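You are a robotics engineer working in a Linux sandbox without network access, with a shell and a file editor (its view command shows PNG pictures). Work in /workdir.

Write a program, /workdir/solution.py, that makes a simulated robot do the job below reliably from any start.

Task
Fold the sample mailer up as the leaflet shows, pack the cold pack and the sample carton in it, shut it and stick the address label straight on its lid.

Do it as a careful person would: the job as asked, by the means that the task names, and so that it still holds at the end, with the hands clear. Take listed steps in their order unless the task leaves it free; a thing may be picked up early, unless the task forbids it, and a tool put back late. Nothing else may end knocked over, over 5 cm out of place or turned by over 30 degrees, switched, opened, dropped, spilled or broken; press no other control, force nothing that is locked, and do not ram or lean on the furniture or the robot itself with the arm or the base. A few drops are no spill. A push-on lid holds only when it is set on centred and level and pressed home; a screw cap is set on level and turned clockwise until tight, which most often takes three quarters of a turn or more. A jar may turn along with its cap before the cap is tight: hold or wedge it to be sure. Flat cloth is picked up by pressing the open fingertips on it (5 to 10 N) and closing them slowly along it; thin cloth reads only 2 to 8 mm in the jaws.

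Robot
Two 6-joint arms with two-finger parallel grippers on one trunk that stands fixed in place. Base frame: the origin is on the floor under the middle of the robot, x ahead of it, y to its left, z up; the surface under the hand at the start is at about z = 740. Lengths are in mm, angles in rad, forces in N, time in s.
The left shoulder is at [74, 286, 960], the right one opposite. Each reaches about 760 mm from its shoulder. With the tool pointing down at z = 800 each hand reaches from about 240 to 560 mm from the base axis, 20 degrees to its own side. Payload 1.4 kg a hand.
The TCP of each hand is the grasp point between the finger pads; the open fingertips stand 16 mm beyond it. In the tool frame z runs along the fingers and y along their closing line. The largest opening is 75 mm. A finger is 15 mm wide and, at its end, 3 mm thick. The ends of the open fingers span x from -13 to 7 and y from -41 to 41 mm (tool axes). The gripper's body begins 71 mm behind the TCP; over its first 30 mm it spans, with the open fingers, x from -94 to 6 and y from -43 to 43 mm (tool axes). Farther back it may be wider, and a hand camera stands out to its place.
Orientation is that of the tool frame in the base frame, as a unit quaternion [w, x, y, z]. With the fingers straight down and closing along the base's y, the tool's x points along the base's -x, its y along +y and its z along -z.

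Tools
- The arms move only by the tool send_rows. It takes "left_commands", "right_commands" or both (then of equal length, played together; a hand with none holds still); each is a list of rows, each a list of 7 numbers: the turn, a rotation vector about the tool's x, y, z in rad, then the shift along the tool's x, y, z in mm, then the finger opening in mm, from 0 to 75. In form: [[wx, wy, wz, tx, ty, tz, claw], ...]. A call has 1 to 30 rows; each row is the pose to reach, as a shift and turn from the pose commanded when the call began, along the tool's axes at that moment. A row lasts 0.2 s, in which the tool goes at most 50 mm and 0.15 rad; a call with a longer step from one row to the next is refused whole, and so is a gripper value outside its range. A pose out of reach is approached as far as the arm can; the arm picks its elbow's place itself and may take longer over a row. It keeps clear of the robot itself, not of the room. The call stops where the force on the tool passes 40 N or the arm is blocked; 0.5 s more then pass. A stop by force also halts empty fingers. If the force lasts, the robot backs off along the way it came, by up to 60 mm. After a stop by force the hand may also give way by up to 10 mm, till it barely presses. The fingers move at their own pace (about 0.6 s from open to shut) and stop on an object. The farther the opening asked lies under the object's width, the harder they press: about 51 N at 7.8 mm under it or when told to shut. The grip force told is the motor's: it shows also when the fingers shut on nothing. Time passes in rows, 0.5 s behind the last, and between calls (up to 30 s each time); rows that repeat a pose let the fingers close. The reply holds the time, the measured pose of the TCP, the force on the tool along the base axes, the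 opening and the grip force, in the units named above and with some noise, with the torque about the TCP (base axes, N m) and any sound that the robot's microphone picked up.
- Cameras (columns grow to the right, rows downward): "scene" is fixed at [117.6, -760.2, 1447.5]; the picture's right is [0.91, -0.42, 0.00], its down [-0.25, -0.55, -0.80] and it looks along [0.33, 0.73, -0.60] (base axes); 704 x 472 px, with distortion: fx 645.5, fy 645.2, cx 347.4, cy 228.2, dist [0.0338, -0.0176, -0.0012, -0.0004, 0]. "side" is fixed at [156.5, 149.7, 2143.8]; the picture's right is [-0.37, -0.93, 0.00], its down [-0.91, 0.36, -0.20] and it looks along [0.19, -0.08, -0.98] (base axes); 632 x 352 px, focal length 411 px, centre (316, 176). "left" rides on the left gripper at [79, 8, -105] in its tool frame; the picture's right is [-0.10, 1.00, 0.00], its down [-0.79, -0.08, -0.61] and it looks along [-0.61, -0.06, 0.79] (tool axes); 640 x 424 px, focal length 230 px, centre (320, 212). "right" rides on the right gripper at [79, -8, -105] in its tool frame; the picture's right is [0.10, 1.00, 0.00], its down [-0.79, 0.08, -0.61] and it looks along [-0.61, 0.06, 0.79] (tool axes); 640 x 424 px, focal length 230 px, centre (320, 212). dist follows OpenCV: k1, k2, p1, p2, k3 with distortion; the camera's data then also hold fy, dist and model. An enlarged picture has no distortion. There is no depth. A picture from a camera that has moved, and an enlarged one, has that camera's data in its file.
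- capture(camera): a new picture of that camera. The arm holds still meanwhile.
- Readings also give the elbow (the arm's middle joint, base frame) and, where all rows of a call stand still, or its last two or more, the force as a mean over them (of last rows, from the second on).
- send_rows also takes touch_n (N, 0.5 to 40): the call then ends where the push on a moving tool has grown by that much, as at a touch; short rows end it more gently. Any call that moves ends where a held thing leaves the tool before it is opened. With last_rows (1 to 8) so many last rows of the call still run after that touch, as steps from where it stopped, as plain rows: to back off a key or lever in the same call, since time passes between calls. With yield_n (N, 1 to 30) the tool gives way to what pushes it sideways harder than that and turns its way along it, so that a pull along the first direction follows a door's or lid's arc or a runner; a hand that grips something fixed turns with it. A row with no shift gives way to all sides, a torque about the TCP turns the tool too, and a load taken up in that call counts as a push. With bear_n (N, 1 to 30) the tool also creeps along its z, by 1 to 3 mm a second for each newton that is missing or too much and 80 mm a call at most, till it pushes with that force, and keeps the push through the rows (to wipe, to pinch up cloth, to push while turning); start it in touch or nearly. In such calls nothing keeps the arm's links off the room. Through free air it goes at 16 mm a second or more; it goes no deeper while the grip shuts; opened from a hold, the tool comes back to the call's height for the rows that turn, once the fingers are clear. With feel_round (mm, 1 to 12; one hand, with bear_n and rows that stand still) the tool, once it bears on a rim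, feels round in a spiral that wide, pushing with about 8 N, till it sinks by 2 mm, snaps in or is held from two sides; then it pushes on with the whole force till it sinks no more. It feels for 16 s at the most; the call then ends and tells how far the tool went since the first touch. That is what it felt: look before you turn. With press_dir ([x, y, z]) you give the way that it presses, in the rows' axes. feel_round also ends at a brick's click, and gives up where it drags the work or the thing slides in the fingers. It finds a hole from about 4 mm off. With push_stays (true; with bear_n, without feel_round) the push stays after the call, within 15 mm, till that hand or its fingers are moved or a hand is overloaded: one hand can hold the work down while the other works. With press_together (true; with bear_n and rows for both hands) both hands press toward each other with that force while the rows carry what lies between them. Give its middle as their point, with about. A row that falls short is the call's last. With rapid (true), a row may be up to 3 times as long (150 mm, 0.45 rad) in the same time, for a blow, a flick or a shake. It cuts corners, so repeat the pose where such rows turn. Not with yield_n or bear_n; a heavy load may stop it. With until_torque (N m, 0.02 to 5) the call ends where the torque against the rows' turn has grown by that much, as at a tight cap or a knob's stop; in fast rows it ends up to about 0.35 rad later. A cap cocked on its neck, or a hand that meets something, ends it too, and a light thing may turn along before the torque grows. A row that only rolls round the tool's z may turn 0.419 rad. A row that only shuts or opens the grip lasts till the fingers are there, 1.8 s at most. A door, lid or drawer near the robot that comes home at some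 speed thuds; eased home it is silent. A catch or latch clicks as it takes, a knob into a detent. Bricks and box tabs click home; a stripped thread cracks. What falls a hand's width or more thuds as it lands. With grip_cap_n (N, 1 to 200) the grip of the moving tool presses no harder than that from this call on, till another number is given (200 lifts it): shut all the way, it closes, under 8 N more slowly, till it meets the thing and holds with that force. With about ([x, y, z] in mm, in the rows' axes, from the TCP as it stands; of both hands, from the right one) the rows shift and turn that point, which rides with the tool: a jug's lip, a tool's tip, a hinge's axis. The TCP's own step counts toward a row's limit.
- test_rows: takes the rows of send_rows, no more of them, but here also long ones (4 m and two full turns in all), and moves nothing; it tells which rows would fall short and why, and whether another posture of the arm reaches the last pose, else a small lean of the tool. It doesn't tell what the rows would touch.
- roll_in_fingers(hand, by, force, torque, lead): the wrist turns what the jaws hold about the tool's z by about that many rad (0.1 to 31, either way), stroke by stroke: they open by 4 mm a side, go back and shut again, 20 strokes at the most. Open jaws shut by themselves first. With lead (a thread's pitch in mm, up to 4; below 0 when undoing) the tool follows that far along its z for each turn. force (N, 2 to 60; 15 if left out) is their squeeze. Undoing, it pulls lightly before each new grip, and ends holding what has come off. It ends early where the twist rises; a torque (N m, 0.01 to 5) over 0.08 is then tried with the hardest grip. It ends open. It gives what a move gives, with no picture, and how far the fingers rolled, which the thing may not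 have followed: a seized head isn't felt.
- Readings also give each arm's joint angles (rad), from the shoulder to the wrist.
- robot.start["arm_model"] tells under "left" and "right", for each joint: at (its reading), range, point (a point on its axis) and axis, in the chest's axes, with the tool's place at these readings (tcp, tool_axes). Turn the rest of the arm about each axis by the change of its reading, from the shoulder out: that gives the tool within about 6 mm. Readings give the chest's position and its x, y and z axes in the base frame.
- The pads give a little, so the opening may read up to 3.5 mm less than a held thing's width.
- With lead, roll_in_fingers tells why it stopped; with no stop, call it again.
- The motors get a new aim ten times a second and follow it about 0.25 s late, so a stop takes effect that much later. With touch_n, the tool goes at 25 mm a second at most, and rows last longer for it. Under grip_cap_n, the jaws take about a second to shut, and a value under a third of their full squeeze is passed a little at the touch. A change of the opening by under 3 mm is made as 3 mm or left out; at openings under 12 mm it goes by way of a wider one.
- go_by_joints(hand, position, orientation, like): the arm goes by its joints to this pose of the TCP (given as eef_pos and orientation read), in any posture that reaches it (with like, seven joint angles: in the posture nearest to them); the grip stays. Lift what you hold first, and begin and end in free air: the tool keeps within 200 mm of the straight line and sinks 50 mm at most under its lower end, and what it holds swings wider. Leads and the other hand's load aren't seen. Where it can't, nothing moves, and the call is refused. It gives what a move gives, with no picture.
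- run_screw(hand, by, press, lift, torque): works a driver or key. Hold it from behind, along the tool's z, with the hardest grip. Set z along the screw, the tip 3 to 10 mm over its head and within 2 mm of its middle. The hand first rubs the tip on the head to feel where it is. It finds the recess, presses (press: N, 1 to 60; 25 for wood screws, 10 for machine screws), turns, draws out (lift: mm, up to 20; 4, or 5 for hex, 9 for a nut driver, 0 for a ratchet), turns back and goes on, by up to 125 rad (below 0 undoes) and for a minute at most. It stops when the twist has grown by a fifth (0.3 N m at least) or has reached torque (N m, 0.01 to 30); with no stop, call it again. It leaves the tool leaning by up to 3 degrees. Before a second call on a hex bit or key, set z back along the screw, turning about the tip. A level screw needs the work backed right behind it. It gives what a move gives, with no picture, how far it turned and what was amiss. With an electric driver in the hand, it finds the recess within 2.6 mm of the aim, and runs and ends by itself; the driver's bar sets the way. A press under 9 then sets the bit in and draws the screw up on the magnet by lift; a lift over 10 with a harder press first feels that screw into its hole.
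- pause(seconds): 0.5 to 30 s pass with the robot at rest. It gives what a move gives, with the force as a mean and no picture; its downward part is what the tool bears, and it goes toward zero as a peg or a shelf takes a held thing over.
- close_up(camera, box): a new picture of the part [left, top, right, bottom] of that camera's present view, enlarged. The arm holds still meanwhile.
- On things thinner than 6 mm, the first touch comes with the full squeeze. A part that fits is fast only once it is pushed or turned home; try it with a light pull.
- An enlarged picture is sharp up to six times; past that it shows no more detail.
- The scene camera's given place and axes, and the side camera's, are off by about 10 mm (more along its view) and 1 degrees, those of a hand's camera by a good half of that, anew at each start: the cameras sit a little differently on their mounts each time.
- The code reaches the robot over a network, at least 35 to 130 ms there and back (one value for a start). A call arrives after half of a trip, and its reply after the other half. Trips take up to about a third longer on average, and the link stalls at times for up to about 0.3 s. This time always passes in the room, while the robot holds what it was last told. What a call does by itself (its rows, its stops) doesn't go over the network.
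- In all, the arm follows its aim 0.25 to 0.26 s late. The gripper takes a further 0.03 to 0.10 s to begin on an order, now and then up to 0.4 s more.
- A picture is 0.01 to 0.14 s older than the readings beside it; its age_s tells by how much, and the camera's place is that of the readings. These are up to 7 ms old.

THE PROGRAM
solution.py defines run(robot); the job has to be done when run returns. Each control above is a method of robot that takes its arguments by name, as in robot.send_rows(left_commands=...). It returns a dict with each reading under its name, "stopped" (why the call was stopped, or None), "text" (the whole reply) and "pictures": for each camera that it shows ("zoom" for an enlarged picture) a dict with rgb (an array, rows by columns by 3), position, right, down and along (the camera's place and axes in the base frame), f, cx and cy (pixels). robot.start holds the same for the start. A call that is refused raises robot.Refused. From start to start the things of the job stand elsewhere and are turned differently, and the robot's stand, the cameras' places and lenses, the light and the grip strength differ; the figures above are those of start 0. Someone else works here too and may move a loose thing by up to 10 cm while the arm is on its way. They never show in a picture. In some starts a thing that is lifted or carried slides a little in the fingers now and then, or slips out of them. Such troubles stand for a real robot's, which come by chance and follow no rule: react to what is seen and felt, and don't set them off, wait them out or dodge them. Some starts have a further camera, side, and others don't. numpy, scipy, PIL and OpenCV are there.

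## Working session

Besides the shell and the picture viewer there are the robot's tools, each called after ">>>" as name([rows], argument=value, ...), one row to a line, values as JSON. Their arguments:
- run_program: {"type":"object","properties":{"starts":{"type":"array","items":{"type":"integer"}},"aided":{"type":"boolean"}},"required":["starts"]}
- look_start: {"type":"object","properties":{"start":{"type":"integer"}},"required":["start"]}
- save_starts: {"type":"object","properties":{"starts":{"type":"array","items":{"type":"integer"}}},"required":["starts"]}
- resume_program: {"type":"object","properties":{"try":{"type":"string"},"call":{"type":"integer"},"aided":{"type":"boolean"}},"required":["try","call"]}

Start 0 reads:
t: 0.0
left_eef_pos: [265.8, 61.6, 953.6]
left_orientation: [0.002, 0.006, 1.0, -0.001]
left_wrist_force: [-1.0, 0.5, 0.6]
left_torque: [0.01, -0.02, 0.03]
left_finger_gap: 75.0
left_gripper_force: 0.0
left_joint angles: [0.763, 0.281, 0.0, 1.607, 1.25, 1.573, 0.75]
left_elbow: [126.9, 234.9, 1214.2]
right_eef_pos: [293.7, -156.2, 1017.6]
right_orientation: [-0.002, -0.007, 1.0, 0.006]
right_wrist_force: [-0.2, -0.5, 0.9]
right_torque: [-0.02, 0.0, 0.0]
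right_finger_gap: 75.0
right_gripper_force: 0.1
right_joint angles: [0.473, 0.164, 0.0, 1.497, 1.477, 1.559, 0.459]
right_elbow: [116.1, -270.9, 1219.9]
chest position: [-0.2, -0.1, 960.2]
chest axes: [[1.0, -0.0004, 0.0], [0.0004, 1.0, 0.0], [0.0, 0.0, 1.0]]
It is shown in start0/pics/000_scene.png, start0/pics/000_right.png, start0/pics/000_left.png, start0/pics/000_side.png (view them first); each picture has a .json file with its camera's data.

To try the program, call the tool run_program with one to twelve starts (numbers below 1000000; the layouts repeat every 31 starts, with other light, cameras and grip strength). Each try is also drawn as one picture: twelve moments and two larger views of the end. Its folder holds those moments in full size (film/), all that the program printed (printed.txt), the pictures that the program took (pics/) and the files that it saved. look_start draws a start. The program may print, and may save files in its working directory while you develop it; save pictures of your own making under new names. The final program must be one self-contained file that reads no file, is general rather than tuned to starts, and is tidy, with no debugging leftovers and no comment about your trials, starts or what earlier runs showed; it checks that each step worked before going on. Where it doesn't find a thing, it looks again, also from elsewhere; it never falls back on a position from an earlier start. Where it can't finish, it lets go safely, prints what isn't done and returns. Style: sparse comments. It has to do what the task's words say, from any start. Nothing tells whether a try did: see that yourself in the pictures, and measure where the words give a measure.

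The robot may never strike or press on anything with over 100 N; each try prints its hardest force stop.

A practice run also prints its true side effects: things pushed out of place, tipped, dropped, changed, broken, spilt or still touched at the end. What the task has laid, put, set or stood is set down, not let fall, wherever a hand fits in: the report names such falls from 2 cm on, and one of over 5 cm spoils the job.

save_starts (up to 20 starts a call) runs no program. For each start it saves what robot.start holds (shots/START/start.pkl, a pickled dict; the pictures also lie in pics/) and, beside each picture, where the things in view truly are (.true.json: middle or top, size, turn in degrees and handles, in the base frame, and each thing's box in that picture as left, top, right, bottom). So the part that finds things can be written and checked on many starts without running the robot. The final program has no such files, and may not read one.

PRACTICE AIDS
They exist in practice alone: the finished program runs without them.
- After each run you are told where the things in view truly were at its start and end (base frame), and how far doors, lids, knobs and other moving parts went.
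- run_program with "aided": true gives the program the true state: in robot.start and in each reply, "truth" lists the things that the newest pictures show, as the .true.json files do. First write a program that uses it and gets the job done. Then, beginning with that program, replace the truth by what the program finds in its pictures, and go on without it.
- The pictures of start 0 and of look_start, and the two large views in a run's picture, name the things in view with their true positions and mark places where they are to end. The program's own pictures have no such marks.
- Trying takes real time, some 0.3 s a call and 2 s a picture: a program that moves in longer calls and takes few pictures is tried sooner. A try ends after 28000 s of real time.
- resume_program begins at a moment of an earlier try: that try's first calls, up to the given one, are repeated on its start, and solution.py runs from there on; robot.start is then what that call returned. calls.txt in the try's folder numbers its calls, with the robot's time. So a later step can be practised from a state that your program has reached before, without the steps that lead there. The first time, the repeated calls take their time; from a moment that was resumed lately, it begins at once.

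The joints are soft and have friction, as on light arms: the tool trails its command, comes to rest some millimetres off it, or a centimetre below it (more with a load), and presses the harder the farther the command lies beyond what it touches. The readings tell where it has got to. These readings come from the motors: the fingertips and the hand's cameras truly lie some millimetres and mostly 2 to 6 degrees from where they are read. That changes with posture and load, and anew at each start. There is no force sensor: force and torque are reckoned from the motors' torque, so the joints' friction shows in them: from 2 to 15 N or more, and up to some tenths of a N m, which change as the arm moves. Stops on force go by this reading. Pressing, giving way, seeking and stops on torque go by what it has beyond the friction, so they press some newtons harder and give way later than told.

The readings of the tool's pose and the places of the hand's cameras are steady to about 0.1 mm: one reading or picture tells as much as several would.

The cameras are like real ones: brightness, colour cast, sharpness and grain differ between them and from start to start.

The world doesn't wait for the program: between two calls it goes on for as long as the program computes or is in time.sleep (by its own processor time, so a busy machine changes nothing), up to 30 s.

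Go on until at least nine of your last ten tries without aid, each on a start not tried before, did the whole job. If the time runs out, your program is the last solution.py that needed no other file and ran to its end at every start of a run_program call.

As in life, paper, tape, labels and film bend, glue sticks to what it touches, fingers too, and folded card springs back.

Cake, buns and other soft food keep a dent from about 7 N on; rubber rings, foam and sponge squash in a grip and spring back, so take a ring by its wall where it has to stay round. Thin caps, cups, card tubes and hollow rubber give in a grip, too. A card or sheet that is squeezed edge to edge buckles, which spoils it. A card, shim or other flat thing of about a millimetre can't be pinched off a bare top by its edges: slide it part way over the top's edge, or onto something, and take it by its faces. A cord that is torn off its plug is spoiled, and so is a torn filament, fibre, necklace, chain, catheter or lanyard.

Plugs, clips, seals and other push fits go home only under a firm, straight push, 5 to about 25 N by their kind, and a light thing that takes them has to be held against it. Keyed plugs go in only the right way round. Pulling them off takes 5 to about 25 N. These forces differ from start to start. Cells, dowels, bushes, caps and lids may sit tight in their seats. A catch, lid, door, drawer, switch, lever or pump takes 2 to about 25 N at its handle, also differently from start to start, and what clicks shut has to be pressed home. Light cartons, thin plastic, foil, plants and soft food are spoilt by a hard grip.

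```bash
cd /workdir; ls -laR . | head -50; cat start0/pics/*.json; nproc; free -g; python3 -V
```

```text
.:
total 16
drwxr-xr-x  4 agent agent 4096 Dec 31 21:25 .
drwxr-xr-x 22 root  root  4096 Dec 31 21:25 ..
drwxr-xr-x  2 agent agent 4096 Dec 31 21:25 pics
drwxr-xr-x  3 agent agent 4096 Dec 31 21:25 start0

./pics:
total 8
drwxr-xr-x 2 agent agent 4096 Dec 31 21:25 .
drwxr-xr-x 4 agent agent 4096 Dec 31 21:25 ..

./start0:
total 12
drwxr-xr-x 3 agent agent 4096 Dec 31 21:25 .
drwxr-xr-x 4 agent agent 4096 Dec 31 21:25 ..
drwxr-xr-x 2 agent agent 4096 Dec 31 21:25 pics

./start0/pics:
total 1708
drwxr-xr-x 2 agent agent   4096 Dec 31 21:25 .
drwxr-xr-x 3 agent agent   4096 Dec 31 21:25 ..
-rw-r--r-- 1 agent agent    192 Jan  1  1970 000_left.json
-rw-r--r-- 1 agent agent 432097 Jan  1  1970 000_left.png
-rw-r--r-- 1 agent agent    196 Jan  1  1970 000_right.json
-rw-r--r-- 1 agent agent 444226 Jan  1  1970 000_right.png
-rw-r--r-- 1 agent agent    276 Jan  1  1970 000_scene.json
-rw-r--r-- 1 agent agent 518863 Jan  1  1970 000_scene.png
-rw-r--r-- 1 agent agent    195 Jan  1  1970 000_side.json
-rw-r--r-- 1 agent agent 323563 Jan  1  1970 000_side.png
{"position": [186.0, 70.8, 1058.8], "right": [0.11, 0.9939, -0.0], "down": [0.7836, -0.0868, 0.6151], "along": [0.6114, -0.0677, -0.7884], "f": 230.1, "cx": 320.0, "cy": 212.0, "age_s": 0.032}{"position": [214.9, -165.4, 1122.7], "right": [-0.1107, 0.9938, 0.014], "down": [0.7878, 0.0792, 0.6108], "along": [0.6059, 0.0786, -0.7916], "f": 230.1, "cx": 320.0, "cy": 212.0, "age_s": 0.023}{"position": [117.6, -760.2, 1447.5], "right": [0.9081, -0.4187, 0.0], "down": [-0.2516, -0.5456, -0.7994], "along": [0.3347, 0.726, -0.6008], "f": 645.5, "cx": 347.4, "cy": 228.2, "fy": 645.2, "dist": [0.0338, -0.0176, -0.0012, -0.0004, 0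], "model": "radial", "age_s": 0.067}{"position": [156.5, 149.7, 2143.8], "right": [-0.3725, -0.928, 0.0], "down": [-0.9083, 0.3646, -0.205], "along": [0.1902, -0.0764, -0.9788], "f": 411.4, "cx": 316.0, "cy": 176.0, "age_s": 0.061}2
               total        used        free      shared  buff/cache   available
Mem:               3           0           3           0           0           3
Swap:              0           0           0
Python 3.13.15
```

View /workdir/start0/pics/000_scene.png

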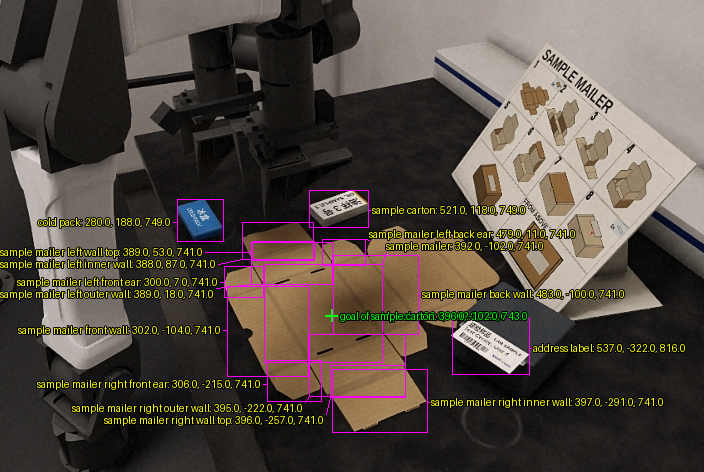

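View /workdir/start0/pics/000_right.png

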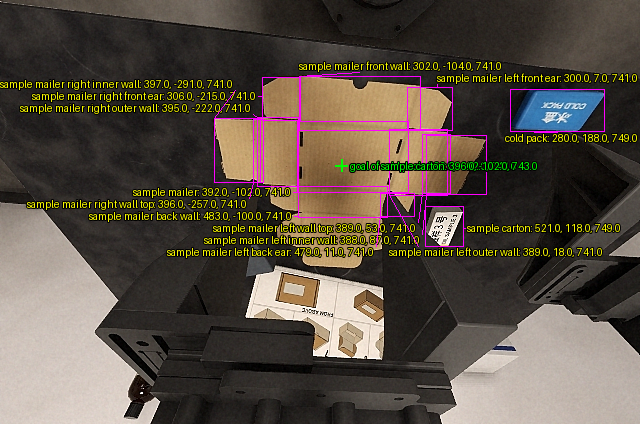

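View /workdir/start0/pics/000_left.png

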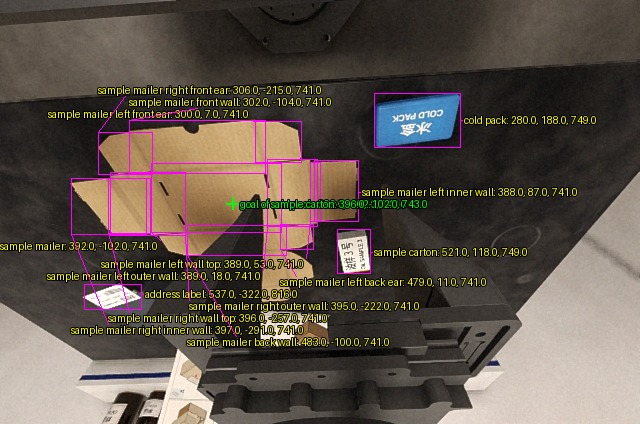

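View /workdir/start0/pics/000_side.png

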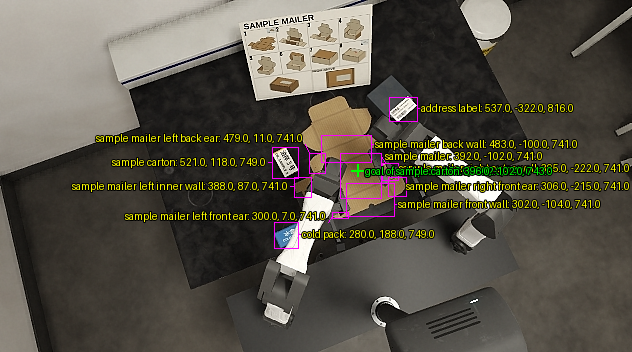

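>>> save_starts(starts=[0,1,2,3,4,5,6,7,8,9,10,11,12,13,14,15,16,17,18,19])

```text
shots/0: start.pkl, pics/000_scene.true.json, pics/000_right.true.json, pics/000_left.true.json, pics/000_side.true.json
shots/1: start.pkl, pics/000_scene.true.json, pics/000_right.true.json, pics/000_left.true.json, pics/000_side.true.json
shots/2: start.pkl, pics/000_scene.true.json, pics/000_right.true.json, pics/000_left.true.json, pics/000_side.true.json
shots/3: start.pkl, pics/000_scene.true.json, pics/000_right.true.json, pics/000_left.true.json, pics/000_side.true.json
shots/4: start.pkl, pics/000_scene.true.json, pics/000_right.true.json, pics/000_left.true.json, pics/000_side.true.json
shots/5: start.pkl, pics/000_scene.true.json, pics/000_right.true.json, pics/000_left.true.json, pics/000_side.true.json
shots/6: start.pkl, pics/000_scene.true.json, pics/000_right.true.json, pics/000_left.true.json, pics/000_side.true.json
shots/7: start.pkl, pics/000_scene.true.json, pics/000_right.true.json, pics/000_left.true.json, pics/000_side.true.json
shots/8: start.pkl, pics/000_scene.true.json, pics/000_right.true.json, pics/000_left.true.json, pics/000_side.true.json
shots/9: start.pkl, pics/000_scene.true.json, pics/000_right.true.json, pics/000_left.true.json, pics/000_side.true.json
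shots/10: start.pkl, pics/000_scene.true.json, pics/000_right.true.json, pics/000_left.true.json, pics/000_side.true.json
shots/11: start.pkl, pics/000_scene.true.json, pics/000_right.true.json, pics/000_left.true.json, pics/000_side.true.json
shots/12: start.pkl, pics/000_scene.true.json, pics/000_right.true.json, pics/000_left.true.json, pics/000_side.true.json
shots/13: start.pkl, pics/000_scene.true.json, pics/000_right.true.json, pics/000_left.true.json, pics/000_side.true.json
shots/14: start.pkl, pics/000_scene.true.json, pics/000_right.true.json, pics/000_left.true.json, pics/000_side.true.json
shots/15: start.pkl, pics/000_scene.true.json, pics/000_right.true.json, pics/000_left.true.json, pics/000_side.true.json
shots/16: start.pkl, pics/000_scene.true.json, pics/000_right.true.json, pics/000_left.true.json, pics/000_side.true.json
shots/17: start.pkl, pics/000_scene.true.json, pics/000_right.true.json, pics/000_left.true.json, pics/000_side.true.json
shots/18: start.pkl, pics/000_scene.true.json, pics/000_right.true.json, pics/000_left.true.json, pics/000_side.true.json
shots/19: start.pkl, pics/000_scene.true.json, pics/000_right.true.json, pics/000_left.true.json, pics/000_side.true.json
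```

```bash
cd /workdir; ls shots shots/0 shots/0/pics; cat shots/0/pics/*scene.true.json; pip list 2>/dev/null
```

```text
shots:
0
1
10
11
12
13
14
15
16
17
18
19
2
3
4
5
6
7
8
9

shots/0:
pics
start.pkl

shots/0/pics:
000_left.json
000_left.png
000_left.true.json
000_right.json
000_right.png
000_right.true.json
000_scene.json
000_scene.png
000_scene.true.json
000_side.json
000_side.png
000_side.true.json
{"time_s": 0.0, "things": [{"name": "sample mailer", "centre": [392.0, -102.0, 741.0], "size": [176.0, 118.0, 3.0], "yaw": -89.0, "tilt": 0, "foot_top_z": [740.0, 743.0], "box": [264, 264, 382, 362]}, {"name": "cold pack", "centre": [280.0, 188.0, 749.0], "size": [100.0, 54.0, 18.0], "yaw": -86.0, "tilt": 0, "foot_top_z": [740.0, 758.0], "box": [177, 199, 223, 241]}, {"name": "sample mailer inside", "top": [396.0, -102.0, 743.0], "size": [132.0, 91.0], "yaw": -89.0}, {"name": "sample carton", "centre": [521.0, 118.0, 749.0], "size": [96.0, 52.0, 19.0], "yaw": -172.0, "tilt": 0, "foot_top_z": [740.0, 759.0], "box": [309, 190, 368, 227]}, {"name": "address label", "centre": [537.0, -322.0, 816.0], "size": [90.0, 44.0, 0.0], "yaw": -70.0, "tilt": 0, "foot_top_z": [815.0, 816.0], "box": [452, 318, 529, 374]}, {"name": "sample mailer left front ear", "centre": [300.0, 7.0, 741.0], "handles": [[304.0, 28.0, 741.0]], "moves": "turns", "axis": [1.0, 0.02, 0.0], "pivot": [299.0, -19.0, 741.0], "now": -0.0, "shut_open": [90.0, 0.0], "box": [224, 266, 263, 297]}, {"name": "sample mailer left wall top", "centre": [389.0, 53.0, 741.0], "moves": "turns", "axis": [1.0, 0.02, 0.0], "pivot": [389.0, 49.0, 741.0], "now": 0.0, "shut_open": [90.0, 0.0], "box": [252, 241, 314, 260]}, {"name": "sample mailer left inner wall", "centre": [388.0, 87.0, 741.0], "handles": [[387.0, 110.0, 741.0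]], "moves": "turns", "axis": [1.0, 0.02, 0.0], "pivot": [389.0, 56.0, 741.0], "now": 0.0, "shut_open": [90.0, 0.0], "box": [242, 222, 313, 259]}, {"name": "sample mailer left outer wall", "centre": [389.0, 18.0, 741.0], "moves": "turns", "axis": [1.0, 0.02, 0.0], "pivot": [390.0, -14.0, 741.0], "now": -0.0, "shut_open": [90.0, 0.0], "box": [251, 242, 332, 284]}, {"name": "sample mailer front wall", "centre": [302.0, -104.0, 741.0], "moves": "turns", "axis": [-0.02, 1.0, 0.0], "pivot": [333.0, -103.0, 741.0], "now": 0.0, "shut_open": [90.0, 0.0], "box": [227, 286, 308, 376]}, {"name": "sample mailer right front ear", "centre": [306.0, -215.0, 741.0], "handles": [[310.0, -236.0, 741.0]], "moves": "turns", "axis": [-1.0, -0.02, 0.0], "pivot": [303.0, -189.0, 741.0], "now": -0.0, "shut_open": [90.0, 0.0], "box": [267, 360, 321, 401]}, {"name": "sample mailer right outer wall", "centre": [395.0, -222.0, 741.0], "moves": "turns", "axis": [-1.0, -0.02, 0.0], "pivot": [394.0, -190.0, 741.0], "now": -0.0, "shut_open": [90.0, 0.0], "box": [309, 334, 405, 396]}, {"name": "sample mailer left back ear", "centre": [479.0, 11.0, 741.0], "handles": [[474.0, 32.0, 741.0]], "moves": "turns", "axis": [1.0, 0.02, 0.0], "pivot": [481.0, -15.0, 741.0], "now": 0.0, "shut_open": [90.0, 0.0], "box": [322, 239, 365, 265]}, {"name": "sample mailer right wall top", "centre": [396.0, -257.0, 741.0], "moves": "turns", "axis": [-1.0, -0.02, 0.0], "pivot": [396.0, -253.0, 741.0], "now": 0.0, "shut_open": [90.0, 0.0], "box": [330, 365, 405, 397]}, {"name": "sample mailer right inner wall", "centre": [397.0, -291.0, 741.0], "handles": [[397.0, -314.0, 741.0]], "moves": "turns", "axis": [-1.0, -0.02, 0.0], "pivot": [396.0, -260.0, 741.0], "now": 0.0, "shut_open": [90.0, 0.0], "box": [332, 369, 427, 432]},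 {"name": "sample mailer back wall", "centre": [483.0, -100.0, 741.0], "moves": "turns", "axis": [0.02, -1.0, 0.0], "pivot": [451.0, -101.0, 741.0], "now": -0.0, "shut_open": [90.0, 0.0], "box": [333, 255, 418, 334]}]}
```

>>> save_starts(starts=[20,21,22,23,24,25,26,27,28,29,30])

```text
shots/20: start.pkl, pics/000_scene.true.json, pics/000_right.true.json, pics/000_left.true.json, pics/000_side.true.json
shots/21: start.pkl, pics/000_scene.true.json, pics/000_right.true.json, pics/000_left.true.json, pics/000_side.true.json
shots/22: start.pkl, pics/000_scene.true.json, pics/000_right.true.json, pics/000_left.true.json, pics/000_side.true.json
shots/23: start.pkl, pics/000_scene.true.json, pics/000_right.true.json, pics/000_left.true.json, pics/000_side.true.json
shots/24: start.pkl, pics/000_scene.true.json, pics/000_right.true.json, pics/000_left.true.json, pics/000_side.true.json
shots/25: start.pkl, pics/000_scene.true.json, pics/000_right.true.json, pics/000_left.true.json, pics/000_side.true.json
shots/26: start.pkl, pics/000_scene.true.json, pics/000_right.true.json, pics/000_left.true.json, pics/000_side.true.json
shots/27: start.pkl, pics/000_scene.true.json, pics/000_right.true.json, pics/000_left.true.json, pics/000_side.true.json
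shots/28: start.pkl, pics/000_scene.true.json, pics/000_right.true.json, pics/000_left.true.json, pics/000_side.true.json
shots/29: start.pkl, pics/000_scene.true.json, pics/000_right.true.json, pics/000_left.true.json, pics/000_side.true.json
shots/30: start.pkl, pics/000_scene.true.json, pics/000_right.true.json, pics/000_left.true.json, pics/000_side.true.json
```

```bash
cd /workdir; python3 -c "
import pickle,json,glob
s=pickle.load(open('shots/0/start.pkl','rb'))
for k,v in s.items():
    if k=='pictures':
        for c,p in v.items(): print(c,{a:(b if a!='rgb' else b.shape) for a,b in p.items()})
    else: print(k,repr(v)[:2500])
seen={}
for f in glob.glob('shots/0/pics/*.true.json'):
    for t in json.load(open(f))['things']:
        seen[t['name']]=t
for t in seen.values():
    t.pop('box',None); print(t)
"; python3 -c "
import cv2,numpy,scipy,PIL; print(cv2.__version__,numpy.__version__,scipy.__version__,PIL.__version__)
import matplotlib"; which gcc g++ cc
```

```text
stopped None
text 't: 0.0\nleft_eef_pos: [265.8, 61.6, 953.6]\nleft_orientation: [0.002, 0.006, 1.0, -0.001]\nleft_wrist_force: [-1.0, 0.5, 0.6]\nleft_torque: [0.01, -0.02, 0.03]\nleft_finger_gap: 75.0\nleft_gripper_force: 0.0\nleft_joint angles: [0.763, 0.281, 0.0, 1.607, 1.25, 1.573, 0.75]\nleft_elbow: [126.9, 234.9, 1214.2]\nright_eef_pos: [293.7, -156.2, 1017.6]\nright_orientation: [-0.002, -0.007, 1.0, 0.006]\nright_wrist_force: [-0.2, -0.5, 0.9]\nright_torque: [-0.02, 0.0, 0.0]\nright_finger_gap: 75.0\nright_gripper_force: 0.1\nright_joint angles: [0.473, 0.164, 0.0, 1.497, 1.477, 1.559, 0.459]\nright_elbow: [116.1, -270.9, 1219.9]\nchest position: [-0.2, -0.1, 960.2]\nchest axes: [[1.0, -0.0004, 0.0], [0.0004, 1.0, 0.0], [0.0, 0.0, 1.0]]'
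t 0.0
left_eef_pos [265.8, 61.6, 953.6]
left_orientation [0.002, 0.006, 1.0, -0.001]
left_wrist_force [-1.0, 0.5, 0.6]
left_torque [0.01, -0.02, 0.03]
left_finger_gap 75.0
left_gripper_force 0.0
left_joint angles [0.763, 0.281, 0.0, 1.607, 1.25, 1.573, 0.75]
left_elbow [126.9, 234.9, 1214.2]
right_eef_pos [293.7, -156.2, 1017.6]
right_orientation [-0.002, -0.007, 1.0, 0.006]
right_wrist_force [-0.2, -0.5, 0.9]
right_torque [-0.02, 0.0, 0.0]
right_finger_gap 75.0
right_gripper_force 0.1
right_joint angles [0.473, 0.164, 0.0, 1.497, 1.477, 1.559, 0.459]
right_elbow [116.1, -270.9, 1219.9]
chest position [-0.2, -0.1, 960.2]
chest axes [[1.0, -0.0004, 0.0], [0.0004, 1.0, 0.0], [0.0, 0.0, 1.0]]
scene {'position': array([ 117.6, -760.2, 1447.5]), 'right': array([ 0.9081, -0.4187,  0.    ]), 'down': array([-0.2516, -0.5456, -0.7994]), 'along': array([ 0.3347,  0.726 , -0.6008]), 'f': 645.5, 'cx': 347.4, 'cy': 228.2, 'fy': 645.2, 'dist': array([ 0.0338, -0.0176, -0.0012, -0.0004,  0.    ]), 'model': 'radial', 'age_s': 0.067, 'rgb': (472, 704, 3)}
right {'position': array([ 214.9, -165.4, 1122.7]), 'right': array([-0.1107,  0.9938,  0.014 ]), 'down': array([0.7878, 0.0792, 0.6108]), 'along': array([ 0.6059,  0.0786, -0.7916]), 'f': 230.1, 'cx': 320.0, 'cy': 212.0, 'age_s': 0.023, 'rgb': (424, 640, 3)}
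left {'position': array([ 186. ,   70.8, 1058.8]), 'right': array([ 0.11  ,  0.9939, -0.    ]), 'down': array([ 0.7836, -0.0868,  0.6151]), 'along': array([ 0.6114, -0.0677, -0.7884]), 'f': 230.1, 'cx': 320.0, 'cy': 212.0, 'age_s': 0.032, 'rgb': (424, 640, 3)}
side {'position': array([ 156.5,  149.7, 2143.8]), 'right': array([-0.3725, -0.928 ,  0.    ]), 'down': array([-0.9083,  0.3646, -0.205 ]), 'along': array([ 0.1902, -0.0764, -0.9788]), 'f': 411.4, 'cx': 316.0, 'cy': 176.0, 'age_s': 0.061, 'rgb': (352, 632, 3)}
arm_model {'left': {'at': [0.76323, 0.28135, 0.0, 1.60727, 1.24948, 1.57184, 0.75119], 'range': [[-2.58309, 3.01942], [-1.53589, 2.05949], [0.0, 0.0], [0.03491, 3.05433], [-1.53589, 1.53589], [0.03491, 3.10669], [-2.05949, 2.05949]], 'point': [[60.0, 300.0, -40.9], [74.4, 286.2, 0.0], [74.4, 286.2, 0.0], [127.4, 235.5, 253.6], [309.1, 61.6, 234.0], [337.9, 34.2, 160.2], [309.4, 61.4, 124.7]], 'axis': [[0.0, 0.0, -1.0], [0.6913, 0.7225, 0.0], [0.0, 0.0, 0.0], [0.6913, 0.7225, 0.0], [0.6913, 0.7225, 0.0], [0.7225, -0.6913, 0.0034], [-0.0032, 0.0016, 1.0]], 'slides': [False, False, False, False, False, False, False], 'tcp': [265.8, 61.7, -6.4], 'tool_axes': [[-0.9999, 0.0122, -0.0032], [0.0122, 0.9999, -0.0016], [0.0032, -0.0016, -1.0]]}, 'right': {'at': [0.47264, 0.16476, 0.0, 1.49767, 1.4769, 1.55806, 0.45902], 'range': [[-2.58309, 3.01942], [-1.53589, 2.05949], [0.0, 0.0], [0.03491, 3.05433], [-1.53589, 1.53589], [0.03491, 3.10669], [-2.05949, 2.05949]], 'point': [[60.0, -300.0, -40.9], [77.8, -290.9, 0.0], [77.8, -290.9, 0.0], [116.3, -271.2, 260.4], [338.5, -157.6, 297.8], [373.8, -139.6, 223.9], [338.5, -157.1, 188.5]], 'axis': [[0.0, 0.0, 1.0], [-0.4552, 0.8904, 0.0], [0.0, 0.0, 0.0], [-0.4552, 0.8904, 0.0], [-0.4552, 0.8904, 0.0], [-0.8904, -0.4552, -0.0024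], [-0.0037, 0.0124, -0.9999]], 'slides': [False, False, False, False, False, False, False], 'tcp': [294.0, -156.1, 57.6], 'tool_axes': [[-0.9999, -0.0135, 0.0035], [-0.0135, 0.9998, 0.0125], [-0.0037, 0.0124, -0.9999]]}}
{'name': 'sample mailer', 'centre': [392.0, -102.0, 741.0], 'size': [176.0, 118.0, 3.0], 'yaw': -89.0, 'tilt': 0, 'foot_top_z': [740.0, 743.0]}
{'name': 'cold pack', 'centre': [280.0, 188.0, 749.0], 'size': [100.0, 54.0, 18.0], 'yaw': -86.0, 'tilt': 0, 'foot_top_z': [740.0, 758.0]}
{'name': 'sample mailer inside', 'top': [396.0, -102.0, 743.0], 'size': [132.0, 91.0], 'yaw': -89.0}
{'name': 'sample carton', 'centre': [521.0, 118.0, 749.0], 'size': [96.0, 52.0, 19.0], 'yaw': -172.0, 'tilt': 0, 'foot_top_z': [740.0, 759.0]}
{'name': 'address label', 'centre': [537.0, -322.0, 816.0], 'size': [90.0, 44.0, 0.0], 'yaw': -70.0, 'tilt': 0, 'foot_top_z': [815.0, 816.0]}
{'name': 'sample mailer left front ear', 'centre': [300.0, 7.0, 741.0], 'handles': [[304.0, 28.0, 741.0]], 'moves': 'turns', 'axis': [1.0, 0.02, 0.0], 'pivot': [299.0, -19.0, 741.0], 'now': -0.0, 'shut_open': [90.0, 0.0]}
{'name': 'sample mailer left wall top', 'centre': [389.0, 53.0, 741.0], 'moves': 'turns', 'axis': [1.0, 0.02, 0.0], 'pivot': [389.0, 49.0, 741.0], 'now': 0.0, 'shut_open': [90.0, 0.0]}
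{'name': 'sample mailer left inner wall', 'centre': [388.0, 87.0, 741.0], 'handles': [[387.0, 110.0, 741.0]], 'moves': 'turns', 'axis': [1.0, 0.02, 0.0], 'pivot': [389.0, 56.0, 741.0], 'now': 0.0, 'shut_open': [90.0, 0.0]}
{'name': 'sample mailer left outer wall', 'centre': [389.0, 18.0, 741.0], 'moves': 'turns', 'axis': [1.0, 0.02, 0.0], 'pivot': [390.0, -14.0, 741.0], 'now': -0.0, 'shut_open': [90.0, 0.0]}
{'name': 'sample mailer front wall', 'centre': [302.0, -104.0, 741.0], 'moves': 'turns', 'axis': [-0.02, 1.0, 0.0], 'pivot': [333.0, -103.0, 741.0], 'now': 0.0, 'shut_open': [90.0, 0.0]}
{'name': 'sample mailer right front ear', 'centre': [306.0, -215.0, 741.0], 'handles': [[310.0, -236.0, 741.0]], 'moves': 'turns', 'axis': [-1.0, -0.02, 0.0], 'pivot': [303.0, -189.0, 741.0], 'now': -0.0, 'shut_open': [90.0, 0.0]}
{'name': 'sample mailer right outer wall', 'centre': [395.0, -222.0, 741.0], 'moves': 'turns', 'axis': [-1.0, -0.02, 0.0], 'pivot': [394.0, -190.0, 741.0], 'now': -0.0, 'shut_open': [90.0, 0.0]}
{'name': 'sample mailer left back ear', 'centre': [479.0, 11.0, 741.0], 'handles': [[474.0, 32.0, 741.0]], 'moves': 'turns', 'axis': [1.0, 0.02, 0.0], 'pivot': [481.0, -15.0, 741.0], 'now': 0.0, 'shut_open': [90.0, 0.0]}
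{'name': 'sample mailer right wall top', 'centre': [396.0, -257.0, 741.0], 'moves': 'turns', 'axis': [-1.0, -0.02, 0.0], 'pivot': [396.0, -253.0, 741.0], 'now': 0.0, 'shut_open': [90.0, 0.0]}
{'name': 'sample mailer right inner wall', 'centre': [397.0, -291.0, 741.0], 'handles': [[397.0, -314.0, 741.0]], 'moves': 'turns', 'axis': [-1.0, -0.02, 0.0], 'pivot': [396.0, -260.0, 741.0], 'now': 0.0, 'shut_open': [90.0, 0.0]}
{'name': 'sample mailer back wall', 'centre': [483.0, -100.0, 741.0], 'moves': 'turns', 'axis': [0.02, -1.0, 0.0], 'pivot': [451.0, -101.0, 741.0], 'now': -0.0, 'shut_open': [90.0, 0.0]}
4.12.0 2.3.5 1.16.1 12.3.0Traceback (most recent call last):
  File "<string>", line 3, in <module>
    import matplotlib
ModuleNotFoundError: No module named 'matplotlib'
which: no gcc in (/usr/local/sbin:/usr/local/bin:/usr/sbin:/usr/bin:/sbin:/bin)
which: no g++ in (/usr/local/sbin:/usr/local/bin:/usr/sbin:/usr/bin:/sbin:/bin)
which: no cc in (/usr/local/sbin:/usr/local/bin:/usr/sbin:/usr/bin:/sbin:/bin)
```

```bash
cd /workdir; cat > solution.py <<'E'
from PIL import Image
def run(robot):
    r=robot.close_up(camera="scene", box=[440,30,704,330])
    Image.fromarray(r["pictures"]["zoom"]["rgb"]).save("leaf_a.png")
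    print({k:v for k,v in r["pictures"]["zoom"].items() if k!='rgb'}, r["pictures"]["zoom"]["rgb"].shape)
    r=robot.close_up(camera="side", box=[235,0,380,105])
    r=robot.close_up(camera="scene", box=[490,50,620,170])
    r=robot.close_up(camera="scene", box=[560,90,690,220])
    r=robot.close_up(camera="scene", box=[450,120,580,240])
    r=robot.close_up(camera="scene", box=[500,180,630,310])
    r=robot.close_up(camera="scene", box=[210,200,520,440])
    r=robot.close_up(camera="scene", box=[430,290,580,410])
    print(r["text"])
E
python3 - <<'E'
import json,glob,pickle
for s in range(31):
    seen={}
    for f in glob.glob(f'shots/{s}/pics/*.true.json'):
        for t in json.load(open(f))['things']:
            seen[t['name']]=t
    o=f'{s:2d} '
    for n in ['sample mailer','cold pack','sample carton','address label']:
        t=seen.get(n)
        o+= (f"{[int(x) for x in t['centre']]} {[int(x) for x in t['size']]} {int(t['yaw'])} | " if t else 'None | ')
    print(o, len(glob.glob(f'shots/{s}/pics/*.true.json')))
E
```

```text
 0 [392, -102, 741] [176, 118, 3] -89 | [280, 188, 749] [100, 54, 18] -86 | [521, 118, 749] [96, 52, 19] -172 | [537, -322, 816] [90, 44, 0] -70 |  4
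 1 [504, 105, 741] [176, 118, 3] -164 | [574, 336, 749] [100, 54, 18] -133 | [437, 335, 749] [96, 52, 19] -13 | [543, -312, 816] [90, 44, 0] -119 |  4
 2 [453, 106, 741] [176, 118, 3] -95 | [661, 385, 749] [100, 54, 18] 107 | [370, 441, 749] [96, 52, 19] -147 | [457, -328, 816] [90, 44, 0] -52 |  4
 3 [540, -55, 741] [176, 118, 3] 63 | [505, 376, 749] [100, 54, 18] 177 | [487, 210, 749] [96, 52, 19] 154 | [432, -361, 816] [90, 44, 0] -118 |  4
 4 [474, 64, 741] [176, 118, 3] 138 | [613, 269, 749] [100, 54, 18] -15 | [504, 356, 749] [96, 52, 19] 10 | [655, -391, 816] [90, 44, 0] -56 |  4
 5 [387, 43, 741] [176, 118, 3] -11 | [607, 479, 749] [100, 54, 18] 46 | [482, 431, 749] [96, 52, 19] 103 | [537, -177, 816] [90, 44, 0] -89 |  4
 6 [407, -3, 741] [176, 118, 3] -98 | [558, 307, 749] [100, 54, 18] -143 | [386, 350, 749] [96, 52, 19] 45 | [641, -278, 816] [90, 44, 0] -96 |  4
 7 [344, 135, 741] [176, 118, 3] -82 | [612, 365, 749] [100, 54, 18] -84 | [564, 526, 749] [96, 52, 19] -21 | [425, -259, 816] [90, 44, 0] -57 |  4
 8 [451, 19, 741] [176, 118, 3] -155 | [335, 244, 749] [100, 54, 18] -38 | [373, 404, 749] [96, 52, 19] -22 | [413, -388, 816] [90, 44, 0] -55 |  4
 9 [426, 170, 741] [176, 118, 3] 2 | [593, 321, 749] [100, 54, 18] 45 | [472, 583, 749] [96, 52, 19] 51 | [582, -142, 816] [90, 44, 0] -130 |  4
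10 [465, 16, 741] [176, 118, 3] 121 | [509, 386, 749] [100, 54, 18] -133 | [341, 332, 749] [96, 52, 19] -120 | [486, -392, 816] [90, 44, 0] -127 |  4
11 [424, 235, 741] [176, 118, 3] 174 | [436, 531, 749] [100, 54, 18] 106 | [310, 416, 749] [96, 52, 19] 20 | [531, -207, 816] [90, 44, 0] -60 |  4
12 [411, 109, 741] [176, 118, 3] -119 | [664, 233, 749] [100, 54, 18] -61 | [510, 472, 749] [96, 52, 19] 47 | [513, -202, 816] [90, 44, 0] -122 |  4
13 [442, 144, 741] [176, 118, 3] -107 | [609, 322, 749] [100, 54, 18] -132 | [422, 481, 749] [96, 52, 19] 92 | [547, -182, 816] [90, 44, 0] -103 |  4
14 [431, -21, 741] [176, 118, 3] -107 | [435, 339, 749] [100, 54, 18] -26 | [310, 442, 749] [96, 52, 19] 87 | [482, -318, 816] [90, 44, 0] -96 |  4
15 [431, 145, 741] [176, 118, 3] 57 | [545, 401, 749] [100, 54, 18] -125 | [315, 576, 749] [96, 52, 19] 92 | [417, -281, 816] [90, 44, 0] -84 |  4
16 [441, 112, 741] [176, 118, 3] -89 | [543, 429, 749] [100, 54, 18] 109 | [361, 412, 749] [96, 52, 19] 177 | [485, -301, 816] [90, 44, 0] -54 |  4
17 [529, -86, 741] [176, 118, 3] 124 | [520, 342, 749] [100, 54, 18] 24 | [360, 310, 749] [96, 52, 19] 62 | [546, -391, 816] [90, 44, 0] -74 |  4
18 [376, 134, 741] [176, 118, 3] -76 | [595, 405, 749] [100, 54, 18] 60 | [470, 385, 749] [96, 52, 19] 141 | [495, -149, 816] [90, 44, 0] -103 |  4
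19 [343, -11, 741] [176, 118, 3] -109 | [437, 291, 749] [100, 54, 18] -127 | [303, 308, 749] [96, 52, 19] 133 | [387, -309, 816] [90, 44, 0] -122 |  4
20 [343, 57, 741] [176, 118, 3] -73 | [351, 457, 749] [100, 54, 18] -21 | [505, 362, 749] [96, 52, 19] -180 | [302, -342, 816] [90, 44, 0] -54 |  4
21 [446, 135, 741] [176, 118, 3] 27 | [619, 505, 749] [100, 54, 18] 152 | [576, 372, 749] [96, 52, 19] -179 | [447, -219, 816] [90, 44, 0] -126 |  4
22 [338, 105, 741] [176, 118, 3] -105 | [499, 401, 749] [100, 54, 18] 138 | [540, 264, 749] [96, 52, 19] 9 | [528, -309, 816] [90, 44, 0] -102 |  4
23 [404, 9, 741] [176, 118, 3] -26 | [599, 387, 749] [100, 54, 18] -90 | [439, 398, 749] [96, 52, 19] 0 | [414, -316, 816] [90, 44, 0] -91 |  4
24 [437, 61, 741] [176, 118, 3] -51 | [443, 501, 749] [100, 54, 18] 93 | [307, 430, 749] [96, 52, 19] -7 | [475, -290, 816] [90, 44, 0] -114 |  4
25 [394, 57, 741] [176, 118, 3] -34 | [526, 418, 749] [100, 54, 18] -110 | [361, 414, 749] [96, 52, 19] -48 | [428, -335, 816] [90, 44, 0] -73 |  4
26 [532, -32, 741] [176, 118, 3] 120 | [549, 439, 749] [100, 54, 18] -114 | [567, 227, 749] [96, 52, 19] -65 | [448, -380, 816] [90, 44, 0] -95 |  4
27 [423, 20, 741] [176, 118, 3] -24 | [462, 459, 749] [100, 54, 18] -80 | [277, 340, 749] [96, 52, 19] 11 | [557, -226, 816] [90, 44, 0] -106 |  4
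28 [410, 21, 741] [176, 118, 3] -109 | [546, 306, 749] [100, 54, 18] 117 | [400, 492, 749] [96, 52, 19] 136 | [406, -326, 816] [90, 44, 0] -90 |  4
29 [295, -54, 741] [176, 118, 3] -73 | [515, 212, 749] [100, 54, 18] -76 | [273, 302, 749] [96, 52, 19] 100 | [561, -289, 816] [90, 44, 0] -113 |  4
30 [340, 9, 741] [176, 118, 3] -104 | [372, 285, 749] [100, 54, 18] -145 | [403, 529, 749] [96, 52, 19] -74 | [487, -287, 816] [90, 44, 0] -110 |  4
```

>>> run_program(starts=[0], aided=true)

```text
start 0: the program ran to its end; ended at 1 s after 8 calls; force stops 0; side effects: none; picture: runs/003_start0/film.png
truly, at the start (base frame, mm): sample mailer middle [392.0, -102.0, 741.0], turned -89.0 degrees; cold pack middle [280.0, 188.0, 749.0], turned -86.0 degrees; sample mailer inside top [396.0, -102.0, 743.0], turned -89.0 degrees; sample carton middle [521.0, 118.0, 749.0], turned -172.0 degrees; address label middle [537.0, -322.0, 816.0], turned -70.0 degrees; sample mailer left front ear middle [300.0, 7.0, 741.0], turned to -0.0 degrees (shut 90.0, open 0.0); sample mailer left wall top middle [389.0, 53.0, 741.0], turned to 0.0 degrees (shut 90.0, open 0.0); sample mailer left inner wall middle [388.0, 87.0, 741.0], turned to 0.0 degrees (shut 90.0, open 0.0); sample mailer left outer wall middle [389.0, 18.0, 741.0], turned to -0.0 degrees (shut 90.0, open 0.0); sample mailer front wall middle [302.0, -104.0, 741.0], turned to 0.0 degrees (shut 90.0, open 0.0); sample mailer right front ear middle [306.0, -215.0, 741.0], turned to -0.0 degrees (shut 90.0, open 0.0); sample mailer right outer wall middle [395.0, -222.0, 741.0], turned to -0.0 degrees (shut 90.0, open 0.0); sample mailer left back ear middle [479.0, 11.0, 741.0], turned to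 0.0 degrees (shut 90.0, open 0.0); sample mailer right wall top middle [396.0, -257.0, 741.0], turned to 0.0 degrees (shut 90.0, open 0.0); sample mailer right inner wall middle [397.0, -291.0, 741.0], turned to 0.0 degrees (shut 90.0, open 0.0); sample mailer back wall middle [483.0, -100.0, 741.0], turned to -0.0 degrees (shut 90.0, open 0.0)
truly, at the end (base frame, mm): sample mailer middle [392.0, -102.0, 741.0], turned -89.0 degrees; cold pack middle [280.0, 188.0, 749.0], turned -86.0 degrees; sample mailer inside top [396.0, -102.0, 743.0], turned -89.0 degrees; sample carton middle [521.0, 118.0, 749.0], turned -172.0 degrees; address label middle [537.0, -322.0, 816.0], turned -70.0 degrees; sample mailer left front ear middle [300.0, 7.0, 741.0], turned to -0.0 degrees (shut 90.0, open 0.0); sample mailer left wall top middle [389.0, 53.0, 741.0], turned to 0.0 degrees (shut 90.0, open 0.0); sample mailer left inner wall middle [388.0, 87.0, 741.0], turned to 0.0 degrees (shut 90.0, open 0.0); sample mailer left outer wall middle [389.0, 18.0, 741.0], turned to -0.0 degrees (shut 90.0, open 0.0); sample mailer front wall middle [302.0, -104.0, 741.0], turned to 0.0 degrees (shut 90.0, open 0.0); sample mailer right front ear middle [306.0, -215.0, 741.0], turned to -0.0 degrees (shut 90.0, open 0.0); sample mailer right outer wall middle [395.0, -222.0, 741.0], turned to -0.0 degrees (shut 90.0, open 0.0); sample mailer left back ear middle [479.0, 11.0, 741.0], turned to 0.0 degrees (shut 90.0, open 0.0); sample mailer right wall top middle [396.0, -257.0, 741.0], turned to 0.0 degrees (shut 90.0, open 0.0); sample mailer right inner wall middle [397.0, -291.0, 741.0], turned to 0.0 degrees (shut 90.0, open 0.0); sample mailer back wall middle [483.0,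 -100.0, 741.0], turned to -0.0 degrees (shut 90.0, open 0.0)
truly, parts that move: sample mailer left front ear turns from 90 (shut) to 0 (open) degrees: -0 at the start, -0 to -0 on the way, -0 at the end; sample mailer left wall top turns from 90 (shut) to 0 (open) degrees: 0 at the start, 0 to 0 on the way, 0 at the end; sample mailer left inner wall turns from 90 (shut) to 0 (open) degrees: 0 at the start, 0 to 0 on the way, 0 at the end; sample mailer left outer wall turns from 90 (shut) to 0 (open) degrees: -0 at the start, -0 to -0 on the way, -0 at the end; sample mailer front wall turns from 90 (shut) to 0 (open) degrees: 0 at the start, 0 to 0 on the way, 0 at the end; sample mailer right front ear turns from 90 (shut) to 0 (open) degrees: -0 at the start, -0 to -0 on the way, -0 at the end; sample mailer right outer wall turns from 90 (shut) to 0 (open) degrees: -0 at the start, -0 to -0 on the way, -0 at the end; sample mailer left back ear turns from 90 (shut) to 0 (open) degrees: 0 at the start, 0 to 0 on the way, 0 at the end
{'position': array([ 117.6, -760.2, 1447.5]), 'right': array([ 0.9081, -0.4187,  0.    ]), 'down': array([-0.2516, -0.5456, -0.7994]), 'along': array([ 0.3347,  0.726 , -0.6008]), 'f': 1021.9, 'cx': 128.9, 'cy': 312.4, 'age_s': 0.08} (474, 704, 3)
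3.95 times; it has an f, cx and cy of its own
```

```bash
cd /workdir; ls -R runs/003_start0 | head -60; cat runs/003_start0/calls.txt
```

```text
runs/003_start0:
calls.txt
film
film.png
leaf_a.png
pics
printed.txt
solution.py

runs/003_start0/film:
00_0s.png
01_0s.png
02_0s.png
03_0s.png
04_0s.png
05_0s.png
06_1s.png
07_1s.png
08_1s.png
09_1s.png
10_1s.png
11_1s.png

runs/003_start0/pics:
000_left.json
000_left.png
000_right.json
000_right.png
000_scene.json
000_scene.png
000_side.json
000_side.png
001_zoom.json
001_zoom.png
002_zoom.json
002_zoom.png
003_zoom.json
003_zoom.png
004_zoom.json
004_zoom.png
005_zoom.json
005_zoom.png
006_zoom.json
006_zoom.png
007_zoom.json
007_zoom.png
008_zoom.json
008_zoom.png
1 0.1 s close_up
2 0.3 s close_up
3 0.4 s close_up
4 0.5 s close_up
5 0.6 s close_up
6 0.7 s close_up
7 0.7 s close_up
8 0.8 s close_up
```

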